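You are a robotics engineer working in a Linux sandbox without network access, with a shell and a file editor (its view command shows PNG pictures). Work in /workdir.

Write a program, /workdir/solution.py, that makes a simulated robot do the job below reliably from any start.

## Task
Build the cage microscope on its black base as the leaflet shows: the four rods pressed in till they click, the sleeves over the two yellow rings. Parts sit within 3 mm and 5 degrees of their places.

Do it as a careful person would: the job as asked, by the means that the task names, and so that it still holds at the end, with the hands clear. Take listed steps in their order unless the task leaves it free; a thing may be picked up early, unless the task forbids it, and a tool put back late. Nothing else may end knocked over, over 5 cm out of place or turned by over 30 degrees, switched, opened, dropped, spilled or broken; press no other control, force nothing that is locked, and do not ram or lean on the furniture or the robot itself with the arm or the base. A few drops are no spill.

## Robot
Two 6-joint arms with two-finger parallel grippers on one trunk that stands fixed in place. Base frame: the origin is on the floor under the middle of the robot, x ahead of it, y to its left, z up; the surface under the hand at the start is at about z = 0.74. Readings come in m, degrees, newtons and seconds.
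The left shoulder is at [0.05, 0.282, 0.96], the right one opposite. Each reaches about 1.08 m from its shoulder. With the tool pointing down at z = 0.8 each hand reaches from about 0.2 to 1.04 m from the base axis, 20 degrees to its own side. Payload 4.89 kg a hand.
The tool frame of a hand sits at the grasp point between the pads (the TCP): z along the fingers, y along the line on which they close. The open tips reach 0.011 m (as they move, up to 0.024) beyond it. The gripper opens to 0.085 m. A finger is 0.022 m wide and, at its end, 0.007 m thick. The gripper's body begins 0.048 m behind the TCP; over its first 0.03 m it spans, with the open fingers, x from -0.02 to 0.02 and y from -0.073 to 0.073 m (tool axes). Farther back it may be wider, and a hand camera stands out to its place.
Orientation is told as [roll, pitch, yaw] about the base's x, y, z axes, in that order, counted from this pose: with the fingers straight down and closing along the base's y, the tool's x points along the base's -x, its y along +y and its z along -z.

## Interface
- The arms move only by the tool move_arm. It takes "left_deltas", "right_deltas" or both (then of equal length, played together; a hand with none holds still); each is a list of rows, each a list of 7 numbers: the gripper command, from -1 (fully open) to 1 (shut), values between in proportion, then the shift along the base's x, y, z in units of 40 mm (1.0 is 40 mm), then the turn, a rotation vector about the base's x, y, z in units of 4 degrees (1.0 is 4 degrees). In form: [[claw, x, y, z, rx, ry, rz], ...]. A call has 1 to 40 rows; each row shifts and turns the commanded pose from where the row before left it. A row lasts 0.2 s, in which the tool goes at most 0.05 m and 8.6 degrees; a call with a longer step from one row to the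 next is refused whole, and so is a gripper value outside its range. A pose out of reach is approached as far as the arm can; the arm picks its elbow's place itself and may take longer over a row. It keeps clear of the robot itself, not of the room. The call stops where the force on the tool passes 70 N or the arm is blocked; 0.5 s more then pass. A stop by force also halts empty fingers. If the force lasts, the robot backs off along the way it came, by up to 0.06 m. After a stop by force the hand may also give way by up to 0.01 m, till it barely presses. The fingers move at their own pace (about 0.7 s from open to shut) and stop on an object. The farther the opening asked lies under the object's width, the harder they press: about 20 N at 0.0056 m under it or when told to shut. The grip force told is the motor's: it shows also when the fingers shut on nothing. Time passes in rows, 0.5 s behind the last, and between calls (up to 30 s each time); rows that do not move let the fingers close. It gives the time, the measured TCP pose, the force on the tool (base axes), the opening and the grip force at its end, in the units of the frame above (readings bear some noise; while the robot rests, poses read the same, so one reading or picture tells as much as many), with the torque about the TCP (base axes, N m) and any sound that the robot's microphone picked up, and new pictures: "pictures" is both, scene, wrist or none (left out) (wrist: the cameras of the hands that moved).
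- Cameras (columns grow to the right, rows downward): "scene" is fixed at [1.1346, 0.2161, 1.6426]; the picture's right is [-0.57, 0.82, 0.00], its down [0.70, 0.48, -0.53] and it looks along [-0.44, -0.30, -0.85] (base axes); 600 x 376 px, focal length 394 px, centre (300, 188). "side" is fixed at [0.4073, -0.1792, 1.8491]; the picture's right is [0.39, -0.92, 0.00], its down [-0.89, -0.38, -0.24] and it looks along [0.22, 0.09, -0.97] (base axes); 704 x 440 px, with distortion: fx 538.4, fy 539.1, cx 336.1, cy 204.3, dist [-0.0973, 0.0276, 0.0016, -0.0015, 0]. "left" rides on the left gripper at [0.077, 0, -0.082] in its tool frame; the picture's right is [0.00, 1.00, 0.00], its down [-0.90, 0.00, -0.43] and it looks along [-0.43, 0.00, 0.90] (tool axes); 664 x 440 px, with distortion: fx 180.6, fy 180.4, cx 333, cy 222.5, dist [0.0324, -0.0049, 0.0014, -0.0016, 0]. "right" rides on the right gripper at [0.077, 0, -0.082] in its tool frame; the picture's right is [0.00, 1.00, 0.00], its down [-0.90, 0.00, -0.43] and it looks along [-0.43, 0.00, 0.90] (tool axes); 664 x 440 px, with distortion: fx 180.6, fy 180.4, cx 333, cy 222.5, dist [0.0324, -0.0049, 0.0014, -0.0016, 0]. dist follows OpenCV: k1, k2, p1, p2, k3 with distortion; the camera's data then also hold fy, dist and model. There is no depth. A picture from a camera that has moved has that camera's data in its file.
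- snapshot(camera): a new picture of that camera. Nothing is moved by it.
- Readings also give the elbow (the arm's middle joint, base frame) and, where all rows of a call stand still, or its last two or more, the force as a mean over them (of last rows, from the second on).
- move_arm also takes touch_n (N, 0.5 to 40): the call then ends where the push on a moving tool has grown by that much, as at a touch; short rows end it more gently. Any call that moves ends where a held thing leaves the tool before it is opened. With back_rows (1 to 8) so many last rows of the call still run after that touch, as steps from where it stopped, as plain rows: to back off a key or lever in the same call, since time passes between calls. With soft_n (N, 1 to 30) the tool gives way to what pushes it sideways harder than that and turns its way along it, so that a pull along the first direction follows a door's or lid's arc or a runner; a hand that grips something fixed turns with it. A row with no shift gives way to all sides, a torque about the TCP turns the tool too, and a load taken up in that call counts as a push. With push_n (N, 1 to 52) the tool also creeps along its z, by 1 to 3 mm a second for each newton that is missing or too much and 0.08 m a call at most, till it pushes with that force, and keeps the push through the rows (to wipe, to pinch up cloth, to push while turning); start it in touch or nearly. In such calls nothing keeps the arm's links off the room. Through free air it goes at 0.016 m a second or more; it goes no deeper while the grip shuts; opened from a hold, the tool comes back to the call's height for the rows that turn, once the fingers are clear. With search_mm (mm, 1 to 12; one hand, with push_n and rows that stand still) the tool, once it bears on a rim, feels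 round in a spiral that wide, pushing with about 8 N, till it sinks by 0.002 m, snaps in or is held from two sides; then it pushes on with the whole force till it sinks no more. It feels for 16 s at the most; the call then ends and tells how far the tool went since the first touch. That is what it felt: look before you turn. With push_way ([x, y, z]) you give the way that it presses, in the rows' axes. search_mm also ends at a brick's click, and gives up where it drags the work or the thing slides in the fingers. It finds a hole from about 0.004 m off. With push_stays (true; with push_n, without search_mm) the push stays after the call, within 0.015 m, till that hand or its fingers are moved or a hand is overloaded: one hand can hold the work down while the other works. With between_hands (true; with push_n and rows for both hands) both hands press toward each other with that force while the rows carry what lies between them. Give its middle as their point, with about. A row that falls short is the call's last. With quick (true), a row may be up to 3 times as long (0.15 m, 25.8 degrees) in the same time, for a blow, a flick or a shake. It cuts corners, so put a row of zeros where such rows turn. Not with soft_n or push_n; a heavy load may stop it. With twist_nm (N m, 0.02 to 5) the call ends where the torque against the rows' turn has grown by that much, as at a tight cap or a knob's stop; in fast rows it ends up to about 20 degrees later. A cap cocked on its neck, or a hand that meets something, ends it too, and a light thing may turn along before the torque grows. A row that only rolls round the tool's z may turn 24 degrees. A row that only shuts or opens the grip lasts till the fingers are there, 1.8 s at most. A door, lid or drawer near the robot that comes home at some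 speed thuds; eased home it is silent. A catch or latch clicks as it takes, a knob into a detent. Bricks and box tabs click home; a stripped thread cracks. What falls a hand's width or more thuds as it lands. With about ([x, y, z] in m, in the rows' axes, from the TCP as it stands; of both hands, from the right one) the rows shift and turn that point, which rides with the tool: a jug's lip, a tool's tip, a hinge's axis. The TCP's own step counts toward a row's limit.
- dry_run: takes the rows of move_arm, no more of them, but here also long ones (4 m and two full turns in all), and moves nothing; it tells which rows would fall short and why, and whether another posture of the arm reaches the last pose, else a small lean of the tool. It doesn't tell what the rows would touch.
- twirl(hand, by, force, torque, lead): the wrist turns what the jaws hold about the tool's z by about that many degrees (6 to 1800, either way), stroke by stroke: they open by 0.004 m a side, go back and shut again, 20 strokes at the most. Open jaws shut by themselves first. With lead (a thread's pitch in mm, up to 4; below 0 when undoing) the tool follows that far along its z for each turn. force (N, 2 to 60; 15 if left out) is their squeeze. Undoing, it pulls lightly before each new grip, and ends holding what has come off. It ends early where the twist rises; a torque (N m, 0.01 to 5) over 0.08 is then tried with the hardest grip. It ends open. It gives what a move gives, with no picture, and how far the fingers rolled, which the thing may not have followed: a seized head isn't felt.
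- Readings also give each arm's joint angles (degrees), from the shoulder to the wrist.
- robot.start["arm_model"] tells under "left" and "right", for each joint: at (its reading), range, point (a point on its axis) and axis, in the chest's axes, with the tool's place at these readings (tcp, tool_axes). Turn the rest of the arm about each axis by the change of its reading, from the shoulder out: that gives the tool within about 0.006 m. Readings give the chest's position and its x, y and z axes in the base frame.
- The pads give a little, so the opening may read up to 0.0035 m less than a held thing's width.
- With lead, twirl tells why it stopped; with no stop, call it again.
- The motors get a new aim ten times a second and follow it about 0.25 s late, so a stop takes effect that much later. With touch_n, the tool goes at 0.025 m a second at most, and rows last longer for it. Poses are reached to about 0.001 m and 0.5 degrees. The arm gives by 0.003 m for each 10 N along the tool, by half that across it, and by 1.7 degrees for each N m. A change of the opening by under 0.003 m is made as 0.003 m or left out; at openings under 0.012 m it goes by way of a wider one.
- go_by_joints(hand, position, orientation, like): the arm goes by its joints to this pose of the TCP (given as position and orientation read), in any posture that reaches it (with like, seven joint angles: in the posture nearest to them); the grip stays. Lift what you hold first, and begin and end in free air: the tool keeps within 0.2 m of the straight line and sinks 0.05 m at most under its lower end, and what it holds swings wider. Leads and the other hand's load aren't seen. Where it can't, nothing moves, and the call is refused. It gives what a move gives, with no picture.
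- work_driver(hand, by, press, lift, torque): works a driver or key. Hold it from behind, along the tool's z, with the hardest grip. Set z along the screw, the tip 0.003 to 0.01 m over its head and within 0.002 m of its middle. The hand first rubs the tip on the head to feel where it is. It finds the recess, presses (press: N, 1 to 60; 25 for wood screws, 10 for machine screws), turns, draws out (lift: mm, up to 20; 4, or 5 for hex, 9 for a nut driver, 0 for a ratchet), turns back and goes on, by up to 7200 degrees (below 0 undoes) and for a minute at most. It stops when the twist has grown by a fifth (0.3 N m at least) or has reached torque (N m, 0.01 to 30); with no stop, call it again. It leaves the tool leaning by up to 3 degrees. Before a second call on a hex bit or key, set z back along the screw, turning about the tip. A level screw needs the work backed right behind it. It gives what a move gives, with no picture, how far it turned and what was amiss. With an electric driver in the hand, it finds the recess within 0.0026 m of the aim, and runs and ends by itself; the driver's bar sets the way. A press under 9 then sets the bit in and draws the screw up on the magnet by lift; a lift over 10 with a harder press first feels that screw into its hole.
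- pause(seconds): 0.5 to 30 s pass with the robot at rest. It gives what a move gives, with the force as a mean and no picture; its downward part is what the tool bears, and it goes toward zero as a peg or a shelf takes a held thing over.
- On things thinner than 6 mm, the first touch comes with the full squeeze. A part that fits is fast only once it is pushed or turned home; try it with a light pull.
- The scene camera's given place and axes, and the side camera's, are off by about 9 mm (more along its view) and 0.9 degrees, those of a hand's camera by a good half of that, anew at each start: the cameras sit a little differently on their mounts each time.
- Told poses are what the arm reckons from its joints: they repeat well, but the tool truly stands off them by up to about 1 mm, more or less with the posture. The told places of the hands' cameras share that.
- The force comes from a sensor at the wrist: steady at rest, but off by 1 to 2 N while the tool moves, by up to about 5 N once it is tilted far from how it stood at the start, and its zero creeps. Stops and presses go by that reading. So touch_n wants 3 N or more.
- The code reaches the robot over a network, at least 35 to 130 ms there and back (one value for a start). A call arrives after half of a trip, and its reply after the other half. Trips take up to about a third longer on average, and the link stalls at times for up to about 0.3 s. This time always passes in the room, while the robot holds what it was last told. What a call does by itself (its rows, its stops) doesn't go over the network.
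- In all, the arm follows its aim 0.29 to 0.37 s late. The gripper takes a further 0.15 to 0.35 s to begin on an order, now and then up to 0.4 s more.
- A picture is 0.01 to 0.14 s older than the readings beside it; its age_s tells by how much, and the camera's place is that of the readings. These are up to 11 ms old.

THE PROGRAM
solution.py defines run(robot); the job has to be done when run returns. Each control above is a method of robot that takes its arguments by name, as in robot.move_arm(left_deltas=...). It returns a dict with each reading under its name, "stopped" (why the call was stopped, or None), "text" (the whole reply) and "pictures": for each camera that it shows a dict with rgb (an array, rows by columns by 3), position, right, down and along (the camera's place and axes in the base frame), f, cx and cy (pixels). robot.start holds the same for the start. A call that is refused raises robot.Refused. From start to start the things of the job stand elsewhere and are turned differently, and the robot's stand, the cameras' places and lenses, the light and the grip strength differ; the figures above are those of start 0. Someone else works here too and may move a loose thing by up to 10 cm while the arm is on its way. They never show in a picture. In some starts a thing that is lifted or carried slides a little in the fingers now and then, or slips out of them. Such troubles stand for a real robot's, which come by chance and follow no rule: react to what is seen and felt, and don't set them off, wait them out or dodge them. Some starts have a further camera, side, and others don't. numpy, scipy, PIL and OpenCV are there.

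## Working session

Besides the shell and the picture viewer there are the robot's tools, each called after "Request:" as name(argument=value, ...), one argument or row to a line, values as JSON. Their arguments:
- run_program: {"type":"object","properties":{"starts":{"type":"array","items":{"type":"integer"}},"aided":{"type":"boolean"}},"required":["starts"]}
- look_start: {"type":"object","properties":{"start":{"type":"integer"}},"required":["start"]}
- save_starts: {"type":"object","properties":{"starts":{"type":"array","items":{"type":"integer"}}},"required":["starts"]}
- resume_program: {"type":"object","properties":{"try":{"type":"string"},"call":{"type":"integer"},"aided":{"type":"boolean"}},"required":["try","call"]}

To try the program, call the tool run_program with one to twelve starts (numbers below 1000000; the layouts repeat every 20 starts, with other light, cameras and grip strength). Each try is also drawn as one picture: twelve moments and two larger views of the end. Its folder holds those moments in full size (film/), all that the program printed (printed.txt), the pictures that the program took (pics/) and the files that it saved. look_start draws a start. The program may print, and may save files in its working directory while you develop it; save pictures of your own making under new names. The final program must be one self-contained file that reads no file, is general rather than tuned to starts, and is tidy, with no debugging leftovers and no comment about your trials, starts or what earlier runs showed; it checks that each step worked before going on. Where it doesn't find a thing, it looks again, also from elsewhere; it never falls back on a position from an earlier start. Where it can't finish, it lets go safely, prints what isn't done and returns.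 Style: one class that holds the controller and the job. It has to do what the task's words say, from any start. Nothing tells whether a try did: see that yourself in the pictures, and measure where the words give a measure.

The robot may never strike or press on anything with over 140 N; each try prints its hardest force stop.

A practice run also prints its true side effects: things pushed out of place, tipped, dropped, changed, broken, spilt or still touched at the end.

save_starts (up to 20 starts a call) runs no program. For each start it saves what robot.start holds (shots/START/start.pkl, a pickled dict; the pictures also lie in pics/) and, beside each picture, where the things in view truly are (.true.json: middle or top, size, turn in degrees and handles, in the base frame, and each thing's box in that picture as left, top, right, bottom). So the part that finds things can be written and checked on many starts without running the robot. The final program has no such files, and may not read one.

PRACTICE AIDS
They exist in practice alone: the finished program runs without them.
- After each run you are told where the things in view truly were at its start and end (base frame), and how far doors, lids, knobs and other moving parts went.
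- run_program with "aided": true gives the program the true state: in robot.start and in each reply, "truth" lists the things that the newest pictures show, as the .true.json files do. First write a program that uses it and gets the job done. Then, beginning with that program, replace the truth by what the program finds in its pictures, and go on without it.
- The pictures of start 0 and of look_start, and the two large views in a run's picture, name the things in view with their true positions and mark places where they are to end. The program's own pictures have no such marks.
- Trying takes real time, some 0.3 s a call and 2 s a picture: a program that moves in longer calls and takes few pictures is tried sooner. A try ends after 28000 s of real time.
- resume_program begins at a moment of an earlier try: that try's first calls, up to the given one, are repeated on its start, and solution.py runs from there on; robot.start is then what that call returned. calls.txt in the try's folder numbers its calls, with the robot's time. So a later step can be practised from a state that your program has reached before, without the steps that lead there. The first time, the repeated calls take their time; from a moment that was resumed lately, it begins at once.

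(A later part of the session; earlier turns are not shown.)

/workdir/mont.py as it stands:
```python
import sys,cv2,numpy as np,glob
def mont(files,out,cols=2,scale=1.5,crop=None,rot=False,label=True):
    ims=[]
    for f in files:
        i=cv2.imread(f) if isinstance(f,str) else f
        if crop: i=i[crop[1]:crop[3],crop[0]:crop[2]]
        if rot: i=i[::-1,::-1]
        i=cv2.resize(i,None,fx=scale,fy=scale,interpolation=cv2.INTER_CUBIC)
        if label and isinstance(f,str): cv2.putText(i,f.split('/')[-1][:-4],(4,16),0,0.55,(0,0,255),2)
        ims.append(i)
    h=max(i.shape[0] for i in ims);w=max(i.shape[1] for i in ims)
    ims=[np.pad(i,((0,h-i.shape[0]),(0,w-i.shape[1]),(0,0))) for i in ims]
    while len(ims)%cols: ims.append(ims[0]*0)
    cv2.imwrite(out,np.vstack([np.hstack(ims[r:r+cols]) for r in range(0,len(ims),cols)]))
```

Request:
run_program(
  starts=[20,21],
  aided=true,
)

```text
start 20: the program ran to its end; ended at 122 s after 81 calls; force stops 0; side effects: none; picture: runs/017_start20/film.png
truly, at the start (base frame, m): lamp puck middle [0.804, -0.368, 0.753], turned 24.0 degrees; opal diffuser middle [0.731, -0.004, 0.745], turned 6.0 degrees; short cage sleeve middle [0.841, -0.233, 0.752], turned 119.0 degrees; short cage sleeve middle [0.644, 0.25, 0.752], turned -80.0 degrees; green cage plate middle [0.822, 0.097, 0.745], turned -43.0 degrees; short cage sleeve middle [0.846, -0.2, 0.752], turned 170.0 degrees; short cage sleeve middle [0.884, -0.021, 0.752], turned 52.0 degrees; red cage plate middle [0.659, 0.079, 0.745], turned 147.0 degrees; long cage sleeve middle [0.68, 0.233, 0.757], turned 70.0 degrees; long cage sleeve middle [0.582, -0.152, 0.757], turned 22.0 degrees; blue cage plate middle [0.845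, 0.252, 0.745], turned -26.0 degrees; specimen cell middle [0.659, -0.469, 0.747], turned 109.0 degrees; cage objective middle [0.564, -0.095, 0.756], turned -129.0 degrees; draw tube middle [0.715, -0.478, 0.755], turned 174.0 degrees; cage eyepiece middle [0.658, -0.194, 0.76], turned 101.0 degrees; eyepiece cover middle [0.835, -0.025, 0.746], turned -154.0 degrees
truly, at the end (base frame, m): lamp puck middle [0.804, -0.368, 0.753], turned 24.0 degrees; opal diffuser middle [0.731, -0.004, 0.745], turned 6.0 degrees; short cage sleeve middle [0.841, -0.233, 0.752], turned 119.0 degrees; short cage sleeve middle [0.644, 0.25, 0.752], turned -80.0 degrees; green cage plate middle [0.822, 0.097, 0.745], turned -43.0 degrees; short cage sleeve middle [0.846, -0.2, 0.752], turned 170.0 degrees; short cage sleeve middle [0.884, -0.021, 0.752], turned 52.0 degrees; red cage plate middle [0.659, 0.079, 0.745], turned 147.0 degrees; long cage sleeve middle [0.68, 0.233, 0.757], turned 70.0 degrees; long cage sleeve middle [0.582, -0.152, 0.757], turned 22.0 degrees; blue cage plate middle [0.845, 0.252, 0.745], turned -26.0 degrees; specimen cell middle [0.659, -0.469, 0.747], turned 109.0 degrees; cage objective middle [0.564, -0.095, 0.756], turned -129.0 degrees; draw tube middle [0.715, -0.478, 0.755], turned 174.0 degrees; cage eyepiece middle [0.658, -0.194, 0.76], turned 101.0 degrees; eyepiece cover middle [0.835, -0.025, 0.746], turned -154.0 degrees

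start 21: the program ran to its end; ended at 133 s after 87 calls; force stops 0; side effects: none; picture: runs/017_start21/film.png
truly, at the start (base frame, m): lamp puck middle [0.575, -0.411, 0.753], turned 133.0 degrees; opal diffuser middle [0.5, -0.347, 0.745], turned 0.0 degrees; short cage sleeve middle [0.622, -0.01, 0.752], turned 104.0 degrees; short cage sleeve middle [0.543, 0.078, 0.752], turned -165.0 degrees; green cage plate middle [0.519, -0.073, 0.745], turned -176.0 degrees; short cage sleeve middle [0.57, -0.238, 0.752], turned 150.0 degrees; short cage sleeve middle [0.572, 0.22, 0.752], turned 129.0 degrees; red cage plate middle [0.685, 0.218, 0.745], turned -86.0 degrees; long cage sleeve middle [0.614, -0.087, 0.757], turned 116.0 degrees; long cage sleeve middle [0.603, 0.072, 0.757], turned -122.0 degrees; blue cage plate middle [0.684, 0.048, 0.745], turned 32.0 degrees; specimen cell middle [0.531, -0.285, 0.747], turned 135.0 degrees; cage objective middle [0.676, -0.053, 0.756], turned -145.0 degrees; draw tube middle [0.57, -0.153, 0.767], turned -30.0 degrees; cage eyepiece middle [0.492, -0.139, 0.76], turned -85.0 degrees; eyepiece cover middle [0.66, -0.542, 0.746], turned -30.0 degrees
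truly, at the end (base frame, m): lamp puck middle [0.575, -0.411, 0.753], turned 133.0 degrees; opal diffuser middle [0.5, -0.347, 0.745], turned 0.0 degrees; short cage sleeve middle [0.622, -0.01, 0.752], turned 104.0 degrees; short cage sleeve middle [0.543, 0.078, 0.752], turned -165.0 degrees; green cage plate middle [0.519, -0.073, 0.745], turned -176.0 degrees; short cage sleeve middle [0.57, -0.238, 0.752], turned 150.0 degrees; short cage sleeve middle [0.572, 0.22, 0.752], turned 129.0 degrees; red cage plate middle [0.685, 0.218, 0.745], turned -86.0 degrees; long cage sleeve middle [0.614, -0.087, 0.757], turned 116.0 degrees; long cage sleeve middle [0.603, 0.072, 0.757], turned -122.0 degrees; blue cage plate middle [0.684, 0.048, 0.745], turned 32.0 degrees; specimen cell middle [0.531, -0.285, 0.747], turned 135.0 degrees; cage objective middle [0.676, -0.053, 0.756], turned -145.0 degrees; draw tube middle [0.57, -0.153, 0.767], turned -30.0 degrees; cage eyepiece middle [0.492, -0.139, 0.76], turned -85.0 degrees; eyepiece cover middle [0.66, -0.542, 0.746], turned -30.0 degrees
```

```bash
cd /workdir; ls; ls runs; cat dev/core.py; cat solution.py
```

```text
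__pycache__
bases.npy
cal0.py
cal0_left.npy
cal0_right.npy
cal1.py
cal13_left.npy
cal13_right.npy
dev
fb.py
geo.py
kin.py
last.sh
m1.py
mont.py
ov.py
ph.py
pics
plotscan.py
runs
shots
solution.py
start0
v
xp.py
002_start0
003_start0
004_start13
005_start13
006_start13
007_start13
008_start13
009_start13
010_start13
011_start13
012_start13
013_start13
014_start13
015_start13
016_start13
017_start20
017_start21
import numpy as np, cv2
from collections import namedtuple
from scipy.spatial.transform import Rotation
np.set_printoptions(precision=2,suppress=True,linewidth=200)
HANDS=('left','right')
class Trouble(Exception): pass
def axes(yaw,pitch=0):
    return Rotation.from_euler('yz',[pitch,yaw],degrees=True).as_matrix()@np.diag([-1.,1,-1])
def turn_between(a,b): return Rotation.from_matrix(b@a.T).as_rotvec(degrees=True)
def tip_reach(gap): return np.sqrt(57.5**2-(37-(85-gap)/2)**2)-33
def pose(xy,z,yaw=0,pitch=0): return np.array([xy[0],xy[1],z,yaw,pitch],float)
class Core:
    def __init__(self,robot):
        self.robot=robot; self.state=robot.start; self.n=0
        self.aim={}; self.trim={}; self.gap={}
        for h in HANDS:
            self.aim[h]=np.zeros(5); self.resync(h)
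            self.gap[h]=0 if self.state[h+'_grip_force']>5 else min(85,self.state[h+'_finger_gap']*1e3)
    def tool(self,h):
        R=Rotation.from_euler('xyz',self.state[h+'_orientation'],degrees=True).as_matrix()@np.diag([-1.,1,-1])
        return np.array(self.state[h+'_position'])*1e3,R
    def force(self,h): return np.array(self.state.get(h+'_mean force',self.state[h+'_ft_force']))
    def resync(self,h):
        p,R=self.tool(h); yaw=np.degrees(np.arctan2(-R[0,1],R[1,1])); yaw+=360*round((self.aim[h][3]-yaw)/360)
        pitch=np.degrees(np.arctan2(-R[:,2]@[np.cos(np.radians(yaw)),np.sin(np.radians(yaw)),0],-R[2,2]))
        self.aim[h]=pose(p,p[2],yaw,pitch); self.trim[h]=np.r_[0,0,0,turn_between(R,axes(yaw,pitch))]
    def move(self,h,*path,step=40,rest=1,**opt):
        rows=[]; at=self.aim[h]; claw=1-2*self.gap[h]/85
        for goal in path:
            d=goal-at; n=int(max(1,np.ceil(np.linalg.norm(d[:3])/step-1e-6),np.ceil(np.linalg.norm(d[3:])/7.5)))
            for k in range(n):
                rows.append(np.r_[d[:3]/n,turn_between(axes(*(at+d*k/n)[3:]),axes(*(at+d*(k+1)/n)[3:]))])
            start,at=at,goal
        rows[0]=rows[0]+self.trim[h]; self.trim[h]=np.zeros(6)
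        rows=[[claw,*map(float,r/[40,40,40,4,4,4])] for r in rows+[np.zeros(6)]*rest]
        for k in range(0,len(rows),40):
            self.state=self.robot.move_arm(**{h+'_deltas':rows[k:k+40]},pictures='none',**opt); self.n+=1
            why=self.state['stopped']
            if why and 'as much as was asked' in why:
                way=(at-start)[:3]/np.linalg.norm((at-start)[:3])
                self.aim[h]=at+np.r_[way*((self.tool(h)[0]-at[:3])@way),0,0]
                return True
            if why or 'out of reach' in self.state['text'] or 'would meet' in self.state['text']:
                self.resync(h); raise Trouble(why or self.state['text'][-300:])
        self.aim[h]=np.array(at,float)
        p,R=self.tool(h)
        if np.linalg.norm(self.force(h))<1.8:
            err=np.r_[at[:3]-p,turn_between(R,axes(*at[3:]))]; lim=np.array([.5,.5,.5,.25,.25,.25])
            self.trim[h]=err-0.7*np.clip(err,-lim,lim)
        return False
    def shift(self,h,dx=0,dy=0,dz=0,**opt): return self.move(h,self.aim[h]+[dx,dy,dz,0,0],**opt)
    def grip(self,h,gap):
        self.gap[h]=gap
        self.state=self.robot.move_arm(**{h+'_deltas':[[1-2*gap/85,0,0,0,0,0,0]]*2},pictures='none'); self.n+=1
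        return self.state[h+'_finger_gap']*1e3
    def snap(self,h): self.n+=1; return self.robot.snapshot(camera=h)['pictures'][h]
    def say(self,h,*a):
        s=self.state; extra=[l[:70] for l in s['text'].split('\n') if l.startswith('heard')]
        print(self.n,f"t{s['time_s']:.0f}",h[0],self.tool(h)[0],np.array(s[h+'_orientation']),self.force(h),*a,*extra)
    def point(self,h,off):
        p,R=self.tool(h); return p+R@off
    def place_for(self,h,off,xy,z,yaw,pitch=0):
        R=axes(yaw,pitch)
        if abs(yaw-self.aim[h][3])+abs(pitch-self.aim[h][4])<0.01: R=self.tool(h)[1]
        return np.r_[np.r_[xy,z]-R@off,yaw,pitch]
    def feel(self,h,off,xy,rim,yaw,pitch=0,hops=30,spread=(0.9,0.5)):
        self.move(h,self.place_for(h,off,xy,rim+6,yaw,pitch),step=15)
        self.move(h,self.place_for(h,off,xy,rim+3,yaw,pitch))
        if not self.shift(h,dz=-7,step=1,rest=0,touch_n=4):
            self.say(h,'in at once',self.point(h,off)[:2]-xy); return True
        at=self.point(h,off); top=at[2]; self.say(h,'rim',round(top-rim,1),at[:2]-xy)
        g=np.arange(-4,4.01,0.1); grid=np.stack(np.meshgrid(g,g,indexing='ij'),-1)
        local=grid@axes(yaw)[:2,:2]; d2=((local/spread)**2).sum(-1); odds=(1+d2/3)**-2.5
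        for k in range(hops):
            odds*=1-0.9*np.exp(-(np.linalg.norm(grid-(at[:2]-xy),axis=-1)/0.55)**4)
            best=grid.reshape(-1,2)[cv2.GaussianBlur(odds,(0,0),3.5).argmax()]
            over=self.place_for(h,off,xy+best,top+1.5,yaw,pitch); up=self.aim[h].copy(); up[2]=over[2]
            self.move(h,up,up,over+[2*(-1)**k,2*(-1)**(k//2),0,0,0],over,over,*(over-[0,0,d,0,0] for d in (1,2,3,4)),rest=2)
            at=self.point(h,off); print('   hop',k,at[:2]-xy,round(at[2]-top,1),self.force(h))
            if at[2]<top-0.7:
                self.shift(h,dz=-3,step=1,rest=2); 
                if self.point(h,off)[2]<top-3: self.say(h,'in',self.point(h,off)[:2]-xy); return True
        return False
import sys; sys.path.insert(0,'/workdir/dev')
from core import *
import pickle
PARK={'left':pose((450,420),1030),'right':pose((450,-420),1030)}
SH={'left':np.array([60,420.]),'right':np.array([60,-420.])}
def run(robot):
    x=Core(robot); out=[]; Bs=np.load('/workdir/bases.npy')*1e3
    import json,glob
    mine={t['name']:t['centre'] for t in robot.start['truth']}
    best=None
    for s in range(20):
        T={t['name']:t['centre'] for f in glob.glob(f'/workdir/shots/{s}/pics/*.true.json') for t in json.load(open(f))['things']}
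        d=np.median([np.linalg.norm(np.array(T[k])-mine[k]) for k in mine if k in T and 'sleeve' not in k])
        if best is None or d<best[0]: best=(d,s)
    B=Bs[best[1]]; things={}
    def shot(h,tag):
        r=robot.snapshot(camera=h); out.append(dict(hand=h,tag=tag,pic=r['pictures'][h],truth=r['truth'],tool=x.tool(h),gap=x.gap[h]))
        for t in r['truth']: things[tuple(t['centre'])]=t
    def view(h,dx,dy,z,yaw,pitch,tag):
        p=np.r_[B+[dx,dy],z]-axes(yaw,pitch)@[77,0,-82]
        w=p-242*axes(yaw,pitch)[:,2]; d=w[:2]-SH[h]; n=np.linalg.norm(d)
        if n>840: p[:2]-=d/n*(n-840)
        x.move(h,np.r_[p,yaw,pitch]); shot(h,tag)
    def calib(h):
        for a in ((0,0,930,0,0),(-60,70,930,-45,0),(-60,-70,930,45,0),(0,30,930,-90,0),(0,-30,930,90,0),(-90,0,920,0,-20),(30,0,950,0,15)): view(h,*a,'cal')
    x.move('left',PARK['left']); x.move('right',pose((600,-70),1000,0,-15)); shot('right','first')
    calib('right')
    for a in ((-130,-120),(0,-120),(0,-340),(-130,-340)): view('right',*a,1012,0,0,'survey')
    x.move('right',PARK['right'])
    for a in ((-130,340),(0,340),(0,120),(-130,120)): view('left',*a,1012,0,0,'survey')
    x.move('left',pose(x.aim['left'][:2]+[0,-60],930)); calib('left')
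    x.move('left',pose(x.aim['left'],940))
    for dx in (-60,30): view('left',dx,300,990,0,0,'rack')
    x.move('left',pose(x.aim['left'],940)); seen=set()
    for h in ('left','right'):
        for t in list(things.values()):
            c=np.array(t['centre'])*1e3; rel=c[:2]-B
            if (rel[1]>0)!=(h=='left') or t['name'] in seen or np.linalg.norm(c[:2]-SH[h])>860 or rel[0]>100 or 190<rel[1]<410: continue
            seen.add(t['name']); x.grip(h,min(85,min(t['size'][:2])*1e3+14))
            x.move(h,pose(x.aim[h],930),pose(c,930),pose(c,824)); shot(h,'close')
        x.move(h,pose(x.aim[h],940),PARK[h])
    pickle.dump(dict(shots=out,B=B,layout=best[1]),open('data.pkl','wb'))
```

```bash
cd /workdir; cat geo.py cal0.py cal1.py fb.py; ls runs/016_start13 runs/017_start20; ls shots/0 shots/0/pics
```

```text
import numpy as np, cv2, json, pickle
from scipy.spatial.transform import Rotation as Rot
def load(path):
    c=json.load(open(path.replace('.png','.json')))
    c={k:(np.array(v) if isinstance(v,list) else v) for k,v in c.items()}
    c['rgb']=cv2.imread(path)[:,:,::-1].copy()
    return c
def K(c): return np.array([[c['f'],0,c['cx']],[0,c.get('fy',c['f']),c['cy']],[0,0,1.]])
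def D(c): return np.array(c.get('dist',np.zeros(5)),float)
def Rm(c): return np.array([c['right'],c['down'],c['along']],float)
def ray(c,uv):
    p=cv2.undistortPointsIter(np.array(uv,float).reshape(-1,1,2),K(c),D(c),None,None,(3,50,1e-9)).reshape(-1,2)
    d=np.c_[p,np.ones(len(p))]@Rm(c)
    return d/np.linalg.norm(d,axis=1,keepdims=True)
def onz(c,uv,z):
    d=ray(c,uv); return c['position']+d*((z-c['position'][2])/d[:,2:3])
def proj(c,P):
    q=(np.array(P,float).reshape(-1,3)-c['position'])@Rm(c).T
    return cv2.projectPoints(q,np.zeros(3),np.zeros(3),K(c),D(c))[0].reshape(-1,2)
def tri(obs):
    A=np.zeros((3,3));b=np.zeros(3)
    for c,uv in obs:
        d=ray(c,uv)[0];M=np.eye(3)-np.outer(d,d);A+=M;b+=M@c['position']
    return np.linalg.solve(A,b)
from geo import *
from scipy.optimize import least_squares
from scipy.ndimage import map_coordinates
import glob
np.set_printoptions(precision=4,suppress=True,linewidth=200)
def corr(c,x):
    c=dict(c); M=Rm(c); c['position']=c['position']+x[:3]@M
    M=Rot.from_rotvec(x[3:6]).as_matrix().T@M
    c['right'],c['down'],c['along']=M; return c
def ring_pts(c,guess):
    im=c['rgb'].astype(float); Y=np.minimum(im[...,0],im[...,1])-im[...,2]
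    ctr=guess.copy()
    for it in range(4):
        a=np.linspace(0,2*np.pi,36,endpoint=False); r=np.linspace(0.003,0.0145 if it<2 else 0.012,50)
        P=ctr+np.stack([np.outer(np.cos(a),r),np.outer(np.sin(a),r),np.zeros((36,50))],-1)
        uv=proj(c,P.reshape(-1,3)); v=map_coordinates(Y,uv.T[::-1],order=1).reshape(36,50)
        w=np.clip(v-0.3*v.max(1,keepdims=True),0,None)**1
        q=(P*w[...,None]).sum(1)/w.sum(1)[:,None]
        ok=v.max(1)>40
        ctr=q[ok].mean(0)
    return proj(c,q[ok]),ok.mean()
if __name__=='__main__':
  for hand,fs in (('right',sorted(glob.glob('runs/003_start0/pics/*right.png'))[1:11]),('left',sorted(glob.glob('runs/003_start0/pics/*left.png'))[1:11])):
    cs=[load(f) for f in fs]; obs=[]
    for c in cs:
        im=c['rgb'].astype(float); Y=np.minimum(im[...,0],im[...,1])-im[...,2]
        o=[]
        for g in ([0.796,-0.139,0.76],[0.756,-0.099,0.76]):
            g=np.array(g); best=None
            a=np.linspace(0,6.28,24)
            for dx in np.arange(-.008,.0081,.001):
              for dy in np.arange(-.008,.0081,.001):
                uv=proj(c,g+[dx,dy,0]+0.0085*np.c_[np.cos(a),np.sin(a),0*a]); sc=map_coordinates(Y,uv.T[::-1],order=1).mean()
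                if best is None or sc>best[0]: best=(sc,g+[dx,dy,0])
            o.append(ring_pts(c,best[1])[0])
        obs.append(o)
    def res(x,per=False):
        out=[]
        for c,o in zip(cs,obs):
            cc=corr(c,x[:6])
            for k in range(2):
                q=onz(cc,o[k],x[10]); d=q[:,:2]-x[6+2*k:8+2*k]
                out.append(d.mean(0)*1e3 if per else (np.linalg.norm(d,axis=1)-x[11])*1e3)
        return np.concatenate(out)
    r=least_squares(res,np.r_[np.zeros(6),0.796,-0.139,0.756,-0.099,0.76,0.0085],x_scale=1e-3)
    cov=np.linalg.inv(r.jac.T@r.jac)*np.mean(r.fun**2)*18
    print(hand,'cam mm/mrad',r.x[:6]*1e3,r.x[6:],'rms',np.sqrt(np.mean(r.fun**2)),'pitch',np.linalg.norm(r.x[6:8]-r.x[8:10])/2**.5); print('sd',np.sqrt(np.diag(cov))*1e3)
    print(res(r.x,True).reshape(-1,4))
    np.save(f'cal0_{hand}.npy',r.x[:6])
from cal0 import *
import sys
def calib(cs,B):
    obs=[]
    for c in cs:
        im=c['rgb'].astype(float); Y=np.minimum(im[...,0],im[...,1])-im[...,2]
        o=[];a=np.linspace(0,6.28,24); circ=0.0083*np.c_[np.cos(a),np.sin(a),0*a]
        G=np.array([[B[0]+.02,B[1]-.02,.76],[B[0]-.02,B[1]+.02,.76]])
        g=np.arange(-.018,.0181,.001); dd=np.stack(np.meshgrid(g,g,[0]),-1).reshape(-1,3)
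        P=dd[:,None,:]+(G[:,None]+circ).reshape(-1,3)[None]
        sc=map_coordinates(Y,proj(c,P.reshape(-1,3)).T[::-1],order=1).reshape(len(dd),-1).mean(1)
        for g in G: o.append(ring_pts(c,g+dd[sc.argmax()])[0])
        obs.append(o)
    def res(x,per=False):
        out=[]
        for c,o in zip(cs,obs):
            cc=corr(c,x[:6])
            for k,sg in enumerate((1,-1)):
                ctr=x[6:8]+sg*0.02*2**.5*np.array([np.cos(x[9]-np.pi/4),np.sin(x[9]-np.pi/4)])
                q=onz(cc,o[k],x[8]); d=q[:,:2]-ctr
                out.append(d.mean(0)*1e3 if per else (np.linalg.norm(d,axis=1)-x[10])*1e3)
        return np.concatenate(out)
    r=least_squares(res,np.r_[np.zeros(6),B[0],B[1],0.76,0,0.0085],x_scale=1e-3)
    cov=np.linalg.inv(r.jac.T@r.jac)*np.mean(r.fun**2)*18
    print('cam mm/mrad',r.x[:6]*1e3,r.x[6:],'rms',np.sqrt(np.mean(r.fun**2))); print('sd',np.sqrt(np.diag(cov))*1e3)
    print(res(r.x,True).reshape(-1,4).round(2))
    return r.x
if __name__=='__main__':
  for hand in ('right','left'):
    cs=[load(f) for f in sorted(glob.glob(f'runs/004_start13/pics/*{hand}.png'))[1:10]]
    np.save(f'cal13_{hand}.npy',calib(cs,[0.611,-0.018])[:6])
from geo import *
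np.set_printoptions(precision=3,suppress=True,linewidth=200)
def ortho(c,z,x0,x1,y0,y1,s):
    X,Y=np.meshgrid(np.arange(x0,x1,s),np.arange(y0,y1,s),indexing='ij')
    uv=proj(c,np.stack([X,Y,X*0+z],-1).reshape(-1,3)).reshape(*X.shape,2).astype(np.float32)
    return cv2.remap(c['rgb'],uv[...,0],uv[...,1],cv2.INTER_LINEAR)
ims=[]
for s in range(20):
    out=[]
    for cam in ('right','left','side'):
        c=load(f'shots/{s}/pics/000_{cam}.png')
        o=ortho(c,0.76,0.4,1.0,-0.4,0.3,0.002).astype(np.float32)
        Y=np.minimum(o[...,0],o[...,1])
        best=(-1,)
        for yaw in range(-20,21,2):
            g=(np.arange(71)-35)*2.; X,Z=np.meshgrid(g,g,indexing='ij'); a=np.radians(yaw)
            u,v=X*np.cos(a)+Z*np.sin(a),-X*np.sin(a)+Z*np.cos(a)
            T=((abs(u)>55)|(abs(v)>55))*0.5
            for sg in(1,-1): T=T+(abs(np.hypot(u-20*sg,v+20*sg)-8.3)<1.8)
            r=cv2.matchTemplate(Y,cv2.GaussianBlur(T.astype(np.float32),(0,0),0.8),cv2.TM_CCOEFF_NORMED)
            i,j=np.unravel_index(r.argmax(),r.shape)
            if r.max()>best[0]: best=(r.max(),0.4+(i+35)*0.002,-0.4+(j+35)*0.002,yaw)
        out.append(best)
    print(s,*[np.array(b) for b in out])
    b=out[2]
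    ims.append(ortho(load(f'shots/{s}/pics/000_side.png'),0.76,b[1]-0.26,b[1]+0.24,b[2]-0.5,b[2]+0.5,0.002)[::-1,::-1,::-1])
from mont import mont
mont([i[:250,:500] for i in ims],'v/a.png',4,1)
runs/016_start13:
calls.txt
film
film.png
pics
printed.txt
solution.py

runs/017_start20:
calls.txt
data.pkl
film
film.png
pics
printed.txt
solution.py
shots/0:
pics
start.pkl

shots/0/pics:
000_left.json
000_left.png
000_left.true.json
000_right.json
000_right.png
000_right.true.json
000_scene.json
000_scene.png
000_scene.true.json
000_side.json
000_side.png
000_side.true.json
```

```bash
cd /workdir; cat runs/016_start13/solution.py; cat mont.py ov.py; cat runs/016_start13/printed.txt | head -100
```

```text
import sys; sys.path.insert(0,'/workdir/dev')
from core import *
import json
SPEC={'lamp puck':(24,26,9),'opal diffuser':(30.5,11,8.5),'short cage sleeve':(14,25,9),'long cage sleeve':(14,35,14),'plate':(54,10,7),'specimen cell':(27,15,4),'cage objective':(26.5,33,11),'draw tube':(29.7,54,25),'cage eyepiece':(29,40,20),'eyepiece cover':(35.5,12,9)}
PARK={'left':pose((450,420),1030),'right':pose((450,-420),1030)}
BASE={'left':np.array([615.3,-20.0]),'right':np.array([615.0,-20.2])}
class T(Core):
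    def use(self,h):
        o='left' if h=='right' else 'right'
        if np.abs(self.aim[o]-PARK[o]).max()>5:
            up=self.aim[o].copy(); up[2]=1030; self.move(o,up,PARK[o])
    def over(self,h,xy,z,yaw,safe=980):
        up=self.aim[h].copy(); up[2]=safe
        self.move(h,up,pose(xy,safe,yaw),pose(xy,z,yaw))
    def pick(self,name,guess,yaw=0):
        w,H,ov=SPEC['plate' if 'plate' in name else name]
        h='left' if guess[1]>60 else 'right'; self.use(h); self.grip(h,w+12)
        z=740+H-ov+tip_reach(w)
        self.over(h,guess,z+45,yaw); self.n+=1
        ts=[t for t in self.robot.snapshot(camera=h)['truth'] if t['name']==name]
        t=min(ts,key=lambda t:np.linalg.norm(np.array(t['centre'][:2])*1e3-guess)); xy=np.array(t['centre'][:2])*1e3
        if 'plate' in name: yaw=(t['yaw']+45)%90-45
        self.move(h,pose(xy,z+45,yaw),pose(xy,z,yaw),step=15); self.snap(h)
        p,R=self.tool(h); g=self.grip(h,0); self.say(h,name,g)
        p,R=self.tool(h); off=R.T@(np.r_[xy,740]-p); off[1]=0
        self.shift(h,dz=20,step=10); self.snap(h)
        return h,off,w
    def put(self,name,guess,hole,rim,seat,pyaw=0,low=None,safe=980):
        h,off,w=self.pick(name,guess,pyaw); xy=BASE[h]+hole; yaw=45*np.sign(hole[0]*hole[1])
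        self.over(h,xy,760+rim+25+off[2],yaw,safe); self.n+=1
        q=self.point(h,off); ts=[t for t in self.robot.snapshot(camera=h)['truth'] if t['name']==name and t['centre'][2]*1e3>q[2]-15]
        for t in ts: print('  inhand',np.array(t['centre'])*1e3-q-[0,0,SPEC['plate' if 'plate' in name else name][1]/2],t['tilt'])
        if not self.feel(h,off,xy,760+rim,yaw): raise Trouble('no entry')
        z=self.point(h,off)[2]-760; goal=seat-3 if low is None else low
        if z-goal>14: self.shift(h,dz=goal+10-z,step=3,rest=0,touch_n=8); self.say(h,'fast')
        z=self.point(h,off)[2]-760
        t=self.shift(h,dz=goal-z,step=1,rest=0,touch_n=5); self.say(h,'down',t,self.point(h,off)[2]-760,seat)
        self.grip(h,w+5); self.snap(h)
        self.shift(h,dz=max(45,925-self.aim[h][2]),step=15); self.snap(h)
    def rod(self,k,hole):
        h='left'; self.use(h); self.grip(h,24); xy=np.array([532+45*k,280.]); z=815+tip_reach(6)
        self.over(h,xy,915,0); self.move(h,pose(xy,z),step=15); self.snap(h); g=self.grip(h,0); self.say(h,'rod',g)
        p,R=self.tool(h); off=R.T@(np.r_[xy,746]-p); off[1]=0
        self.shift(h,dz=45,step=10); self.snap(h)
        xy=BASE[h]+hole; yaw=45*np.sign(hole[0]*hole[1])
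        self.over(h,xy,800+off[2],yaw,1010); self.snap(h)
        if self.shift(h,dz=-34,step=2,rest=0,touch_n=4):
            d=self.point(h,off)[2]-760; self.say(h,'slid',d); off[2]+=d; self.shift(h,dz=8)
        if not self.feel(h,off,xy,760,yaw): raise Trouble('no entry')
        self.shift(h,dz=-12,step=1,rest=0,touch_n=6); self.say(h,'seat',self.point(h,off)[2]-760)
        for j in range(30):
            self.shift(h,dz=-3,step=1,rest=2)
            if 'snap' in self.state['text'] or self.force(h)[2]>55: break
        self.say(h,'pressed',j); self.shift(h,dz=self.force(h)[2]/2); self.grip(h,14)
        self.shift(h,dz=925-self.aim[h][2],step=15)
def run(robot):
    x=T(robot)
    x.put('short cage sleeve',(534,-126),(20,-20),120,35,low=35)
    x.put('short cage sleeve',(588,113),(-20,20),120,35,low=35)
    x.put('red cage plate',(470,261),(0,0),120,60)
    x.put('cage objective',(453,-330),(0,0),70,50,safe=1000)
    x.put('long cage sleeve',(639,232),(20,-20),120,70)
    x.put('long cage sleeve',(474,99),(-20,20),120,70)
    x.put('blue cage plate',(688,122),(0,0),120,105)
    x.put('draw tube',(718,-101),(0,0),115,101,safe=1000)
    x.put('cage eyepiece',(475,23),(0,0),155,140,safe=1020)
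    x.put('eyepiece cover',(501,-209),(0,0),180,170.5,safe=1020)
    x.move('right',pose((560,-100),1020,30,-25)); x.snap('right')
import sys,cv2,numpy as np,glob
def mont(files,out,cols=2,scale=1.5,crop=None,rot=False,label=True):
    ims=[]
    for f in files:
        i=cv2.imread(f) if isinstance(f,str) else f
        if crop: i=i[crop[1]:crop[3],crop[0]:crop[2]]
        if rot: i=i[::-1,::-1]
        i=cv2.resize(i,None,fx=scale,fy=scale,interpolation=cv2.INTER_CUBIC)
        if label and isinstance(f,str): cv2.putText(i,f.split('/')[-1][:-4],(4,16),0,0.55,(0,0,255),2)
        ims.append(i)
    h=max(i.shape[0] for i in ims);w=max(i.shape[1] for i in ims)
    ims=[np.pad(i,((0,h-i.shape[0]),(0,w-i.shape[1]),(0,0))) for i in ims]
    while len(ims)%cols: ims.append(ims[0]*0)
    cv2.imwrite(out,np.vstack([np.hstack(ims[r:r+cols]) for r in range(0,len(ims),cols)]))
from cal0 import *
from mont import mont
def toolpose(c0):
    Mt=np.array([[0,1,0],[-0.9027,0,-0.43],[-0.43,0,0.9027]]); R=Rm(c0).T@Mt; return c0['position']-R@[0.077,0,-0.082],R
def crops(fs,out,cols=4,S=5,box=(290,150,380,290),gam=0.75):
    ims=[]
    for f in fs:
        im=cv2.imread(f)[box[1]:box[3],box[0]:box[2]]; im=cv2.resize(im,None,fx=S,fy=S,interpolation=cv2.INTER_CUBIC); im=(255*(im/255.)**gam).astype(np.uint8)
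        cv2.putText(im,f.split('/')[-1][:-4],(4,16),0,0.55,(0,0,255),2); ims.append(im)
    mont(ims,out,cols,1)
6 t379 r [ 534.2 -126.2  780.5] [-0.2 -0.1  0. ] [ 0.22  0.13 -0.66] short cage sleeve 14.0
  inhand [-0.06  0.26  0.5 ] 0
13 t388 r [635.1 -40.2 916.4] [ -0.2  -0.1 -45.3] [ 0.2  0.3 -0.2] in at once [-0.14  0.04]
14 t394 r [634.9 -40.  843.9] [  0.2   0.2 -44.8] [0.1 0.6 0. ] fast
15 t396 r [635.2 -40.3 837.8] [  0.2   0.2 -44.8] [ 0.4 -0.1  0.2] down False 37.3027939487265 35
26 t413 l [588.5 113.5 780.6] [-0.3 -0.1 -0.1] [-0.45  0.3  -0.23] short cage sleeve 14.0
  inhand [ 0.2 -0.  -0.6] 0
33 t422 l [595.8  -0.4 919.5] [ -0.1   0.  -44.8] [-0.6  0.   0. ] rim -1.1 [ 0.05 -0.05]
   hop 0 [-0.75  0.25] -2.1 [-0.39 -0.42  1.91]
35 t426 l [595.3   0.2 914.1] [ -0.1   0.  -44.8] [-0.33 -0.07 -0.39] in [-0.45  0.55]
36 t432 l [595.3  -0.1 845.5] [  0.    0.1 -45.3] [-1.1 -2.7  1.1] fast
37 t434 l [595.1  -0.3 835.9] [  0.1   0.1 -45.2] [-0.9 -0.5  0.1] down False 35.29998544287446 35
47 t448 l [469.7 261.3 763.3] [-0.1  0.   5. ] [-0.5   0.   -0.13] red cage plate 53.900000000000006
  inhand [ 0.23 -0.24 -0.6 ] 0
54 t457 l [614.4 -20.2 898.6] [0.1 0.  0.1] [ 0.1  0.  -1.1] in at once [-0.63 -0.16]
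55 t461 l [614.6 -20.2 852. ] [0.1 0.2 0. ] [-3.9 -0.1  0. ] fast
56 t464 l [614.5 -20.3 843.6] [0.1 0.  0.1] [-0.9 -0.1 -0.7] down True 60.29950373597444 60
67 t479 r [ 453.3 -330.3  786.4] [0.  0.1 0. ] [ 0.19 -0.18 -0.15] cage objective 26.200000000000003
  inhand [ 0.9  0.4 -0.2] 0
74 t489 r [615.1 -20.8 872.4] [0.  0.1 0. ] [ 0.1 -0.2 -0.9] in at once [-0.2 -0.6]
75 t491 r [615.2 -19.9 863.4] [0.  0.1 0. ] [ 0.   0.3 -0.8] fast
76 t494 r [615.6 -19.8 855.3] [0.  0.1 0. ] [-0.3  0.1  0. ] down True 48.89999999999998 50
87 t509 l [639.3 231.9 785.4] [-0.1  0.   0. ] [-0.52  0.39 -0.85] long cage sleeve 14.0
  inhand [ 0.09  0.03 -0.4 ] 0
94 t518 l [635.2 -40.3 921.7] [  0.1  -0.1 -45. ] [-0.2  0.  -1.4] in at once [-0.2  -0.09]
95 t522 l [635.2 -40.4 882.3] [  0.1  -0.1 -45. ] [-0.4  0.6 -1.3] fast
96 t524 l [635.3 -40.4 875.5] [  0.1  -0.1 -45. ] [-0.5 -0.1  0. ] down True 70.0998583778894 70
106 t536 l [475.   99.2 785. ] [-0.2  0.1 -0.1] [-0.12  0.   -1.08] long cage sleeve 14.0
  inhand [ 1.04 -0.05 -0.4 ] 1
113 t545 l [595.7  -0.8 923.9] [  0.1   0.  -45. ] [-0.6  0.  -1.5] rim -1.1 [-0.2  -0.09]
   hop 0 [ 0.2  -0.39] -0.4 [-1.95  0.63  2.86]
   hop 1 [-0.34  0.35] -2.0 [-0.3  -0.92 -1.12]
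116 t552 l [595.5  -0.4 918.5] [  0.1   0.  -45. ] [-0.26 -0.11 -1.32] in [-0.4   0.31]
117 t556 l [595.3  -0.3 882.3] [  0.1   0.  -45. ] [-1.   0.1 -1.1] fast
118 t558 l [595.2  -0.1 875.2] [  0.   0. -45.] [-0.8 -0.1 -0.3] down True 70.19789376648725 70
128 t572 l [688.1 122.3 763.6] [-0.2  0.  41.9] [ 0.15  0.01 -1.18] blue cage plate 53.900000000000006
  inhand [-0.44  0.04  0.6 ] 0
135 t581 l [615.7 -20.1 899.9] [-0.1  0.3  0.2] [-0.2  0.3 -1.7] in at once [ 0.   -0.14]
136 t582 l [615.7 -20.3 895.6] [-0.2 -0.2 -0.3] [-0.5  0.1 -1.7] fast
137 t585 l [615.6 -19.6 888.5] [-0.1  0.  -0.3] [ 0.   0.2 -0.5] down True 104.89963340215559 105
148 t601 r [ 718.9 -100.4  792.8] [ 0.1 -0.1  0. ] [-0.05  0.31 -0.05] draw tube 29.7
  inhand [ 0.2  -0.09 -0.1 ] 0
155 t610 r [615.9 -20.1 923.8] [ 0.  -0.1  0. ] [-0.3  0.  -0.4] in at once [-0.   0.1]
156 t614 r [616.1 -20.  913.8] [ 0.1 -0.1  0. ] [-1.2  0.   4.1] down False 101.00120802638912 101
166 t626 r [514.2 -36.3 784.4] [0.1 0.1 0. ] [ 0.01  0.25 -0.33] cage eyepiece 28.299999999999997
  inhand [ 0.2   0.05 -0.1 ] 0
173 t635 r [615.6 -19.6 955.1] [-0.2  0.1  0. ] [-0.2  0.6 -0.2] in at once [0.4  0.45]
174 t638 r [615.6 -19.7 941.5] [0.3 0.  0. ] [-0.2  0.1 -0.9] down False 137.09987122066832 140
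184 t650 r [ 501.8 -209.3  766.2] [ 0.  -0.1  0. ] [-0.23 -0.01 -0.14] eyepiece cover 35.3
  inhand [ 0.6 -0.5  0.1] 0
191 t659 r [615.9 -20.6 961.7] [ 0.  -0.1  0. ] [-0.3  0.5  0. ] in at once [ 0.1 -0.4]
192 t661 r [615.8 -20.5 954.5] [ 0.  -0.1  0. ] [-0.2  0.1 -0.1] down False 168.29999999999995 170.5
```

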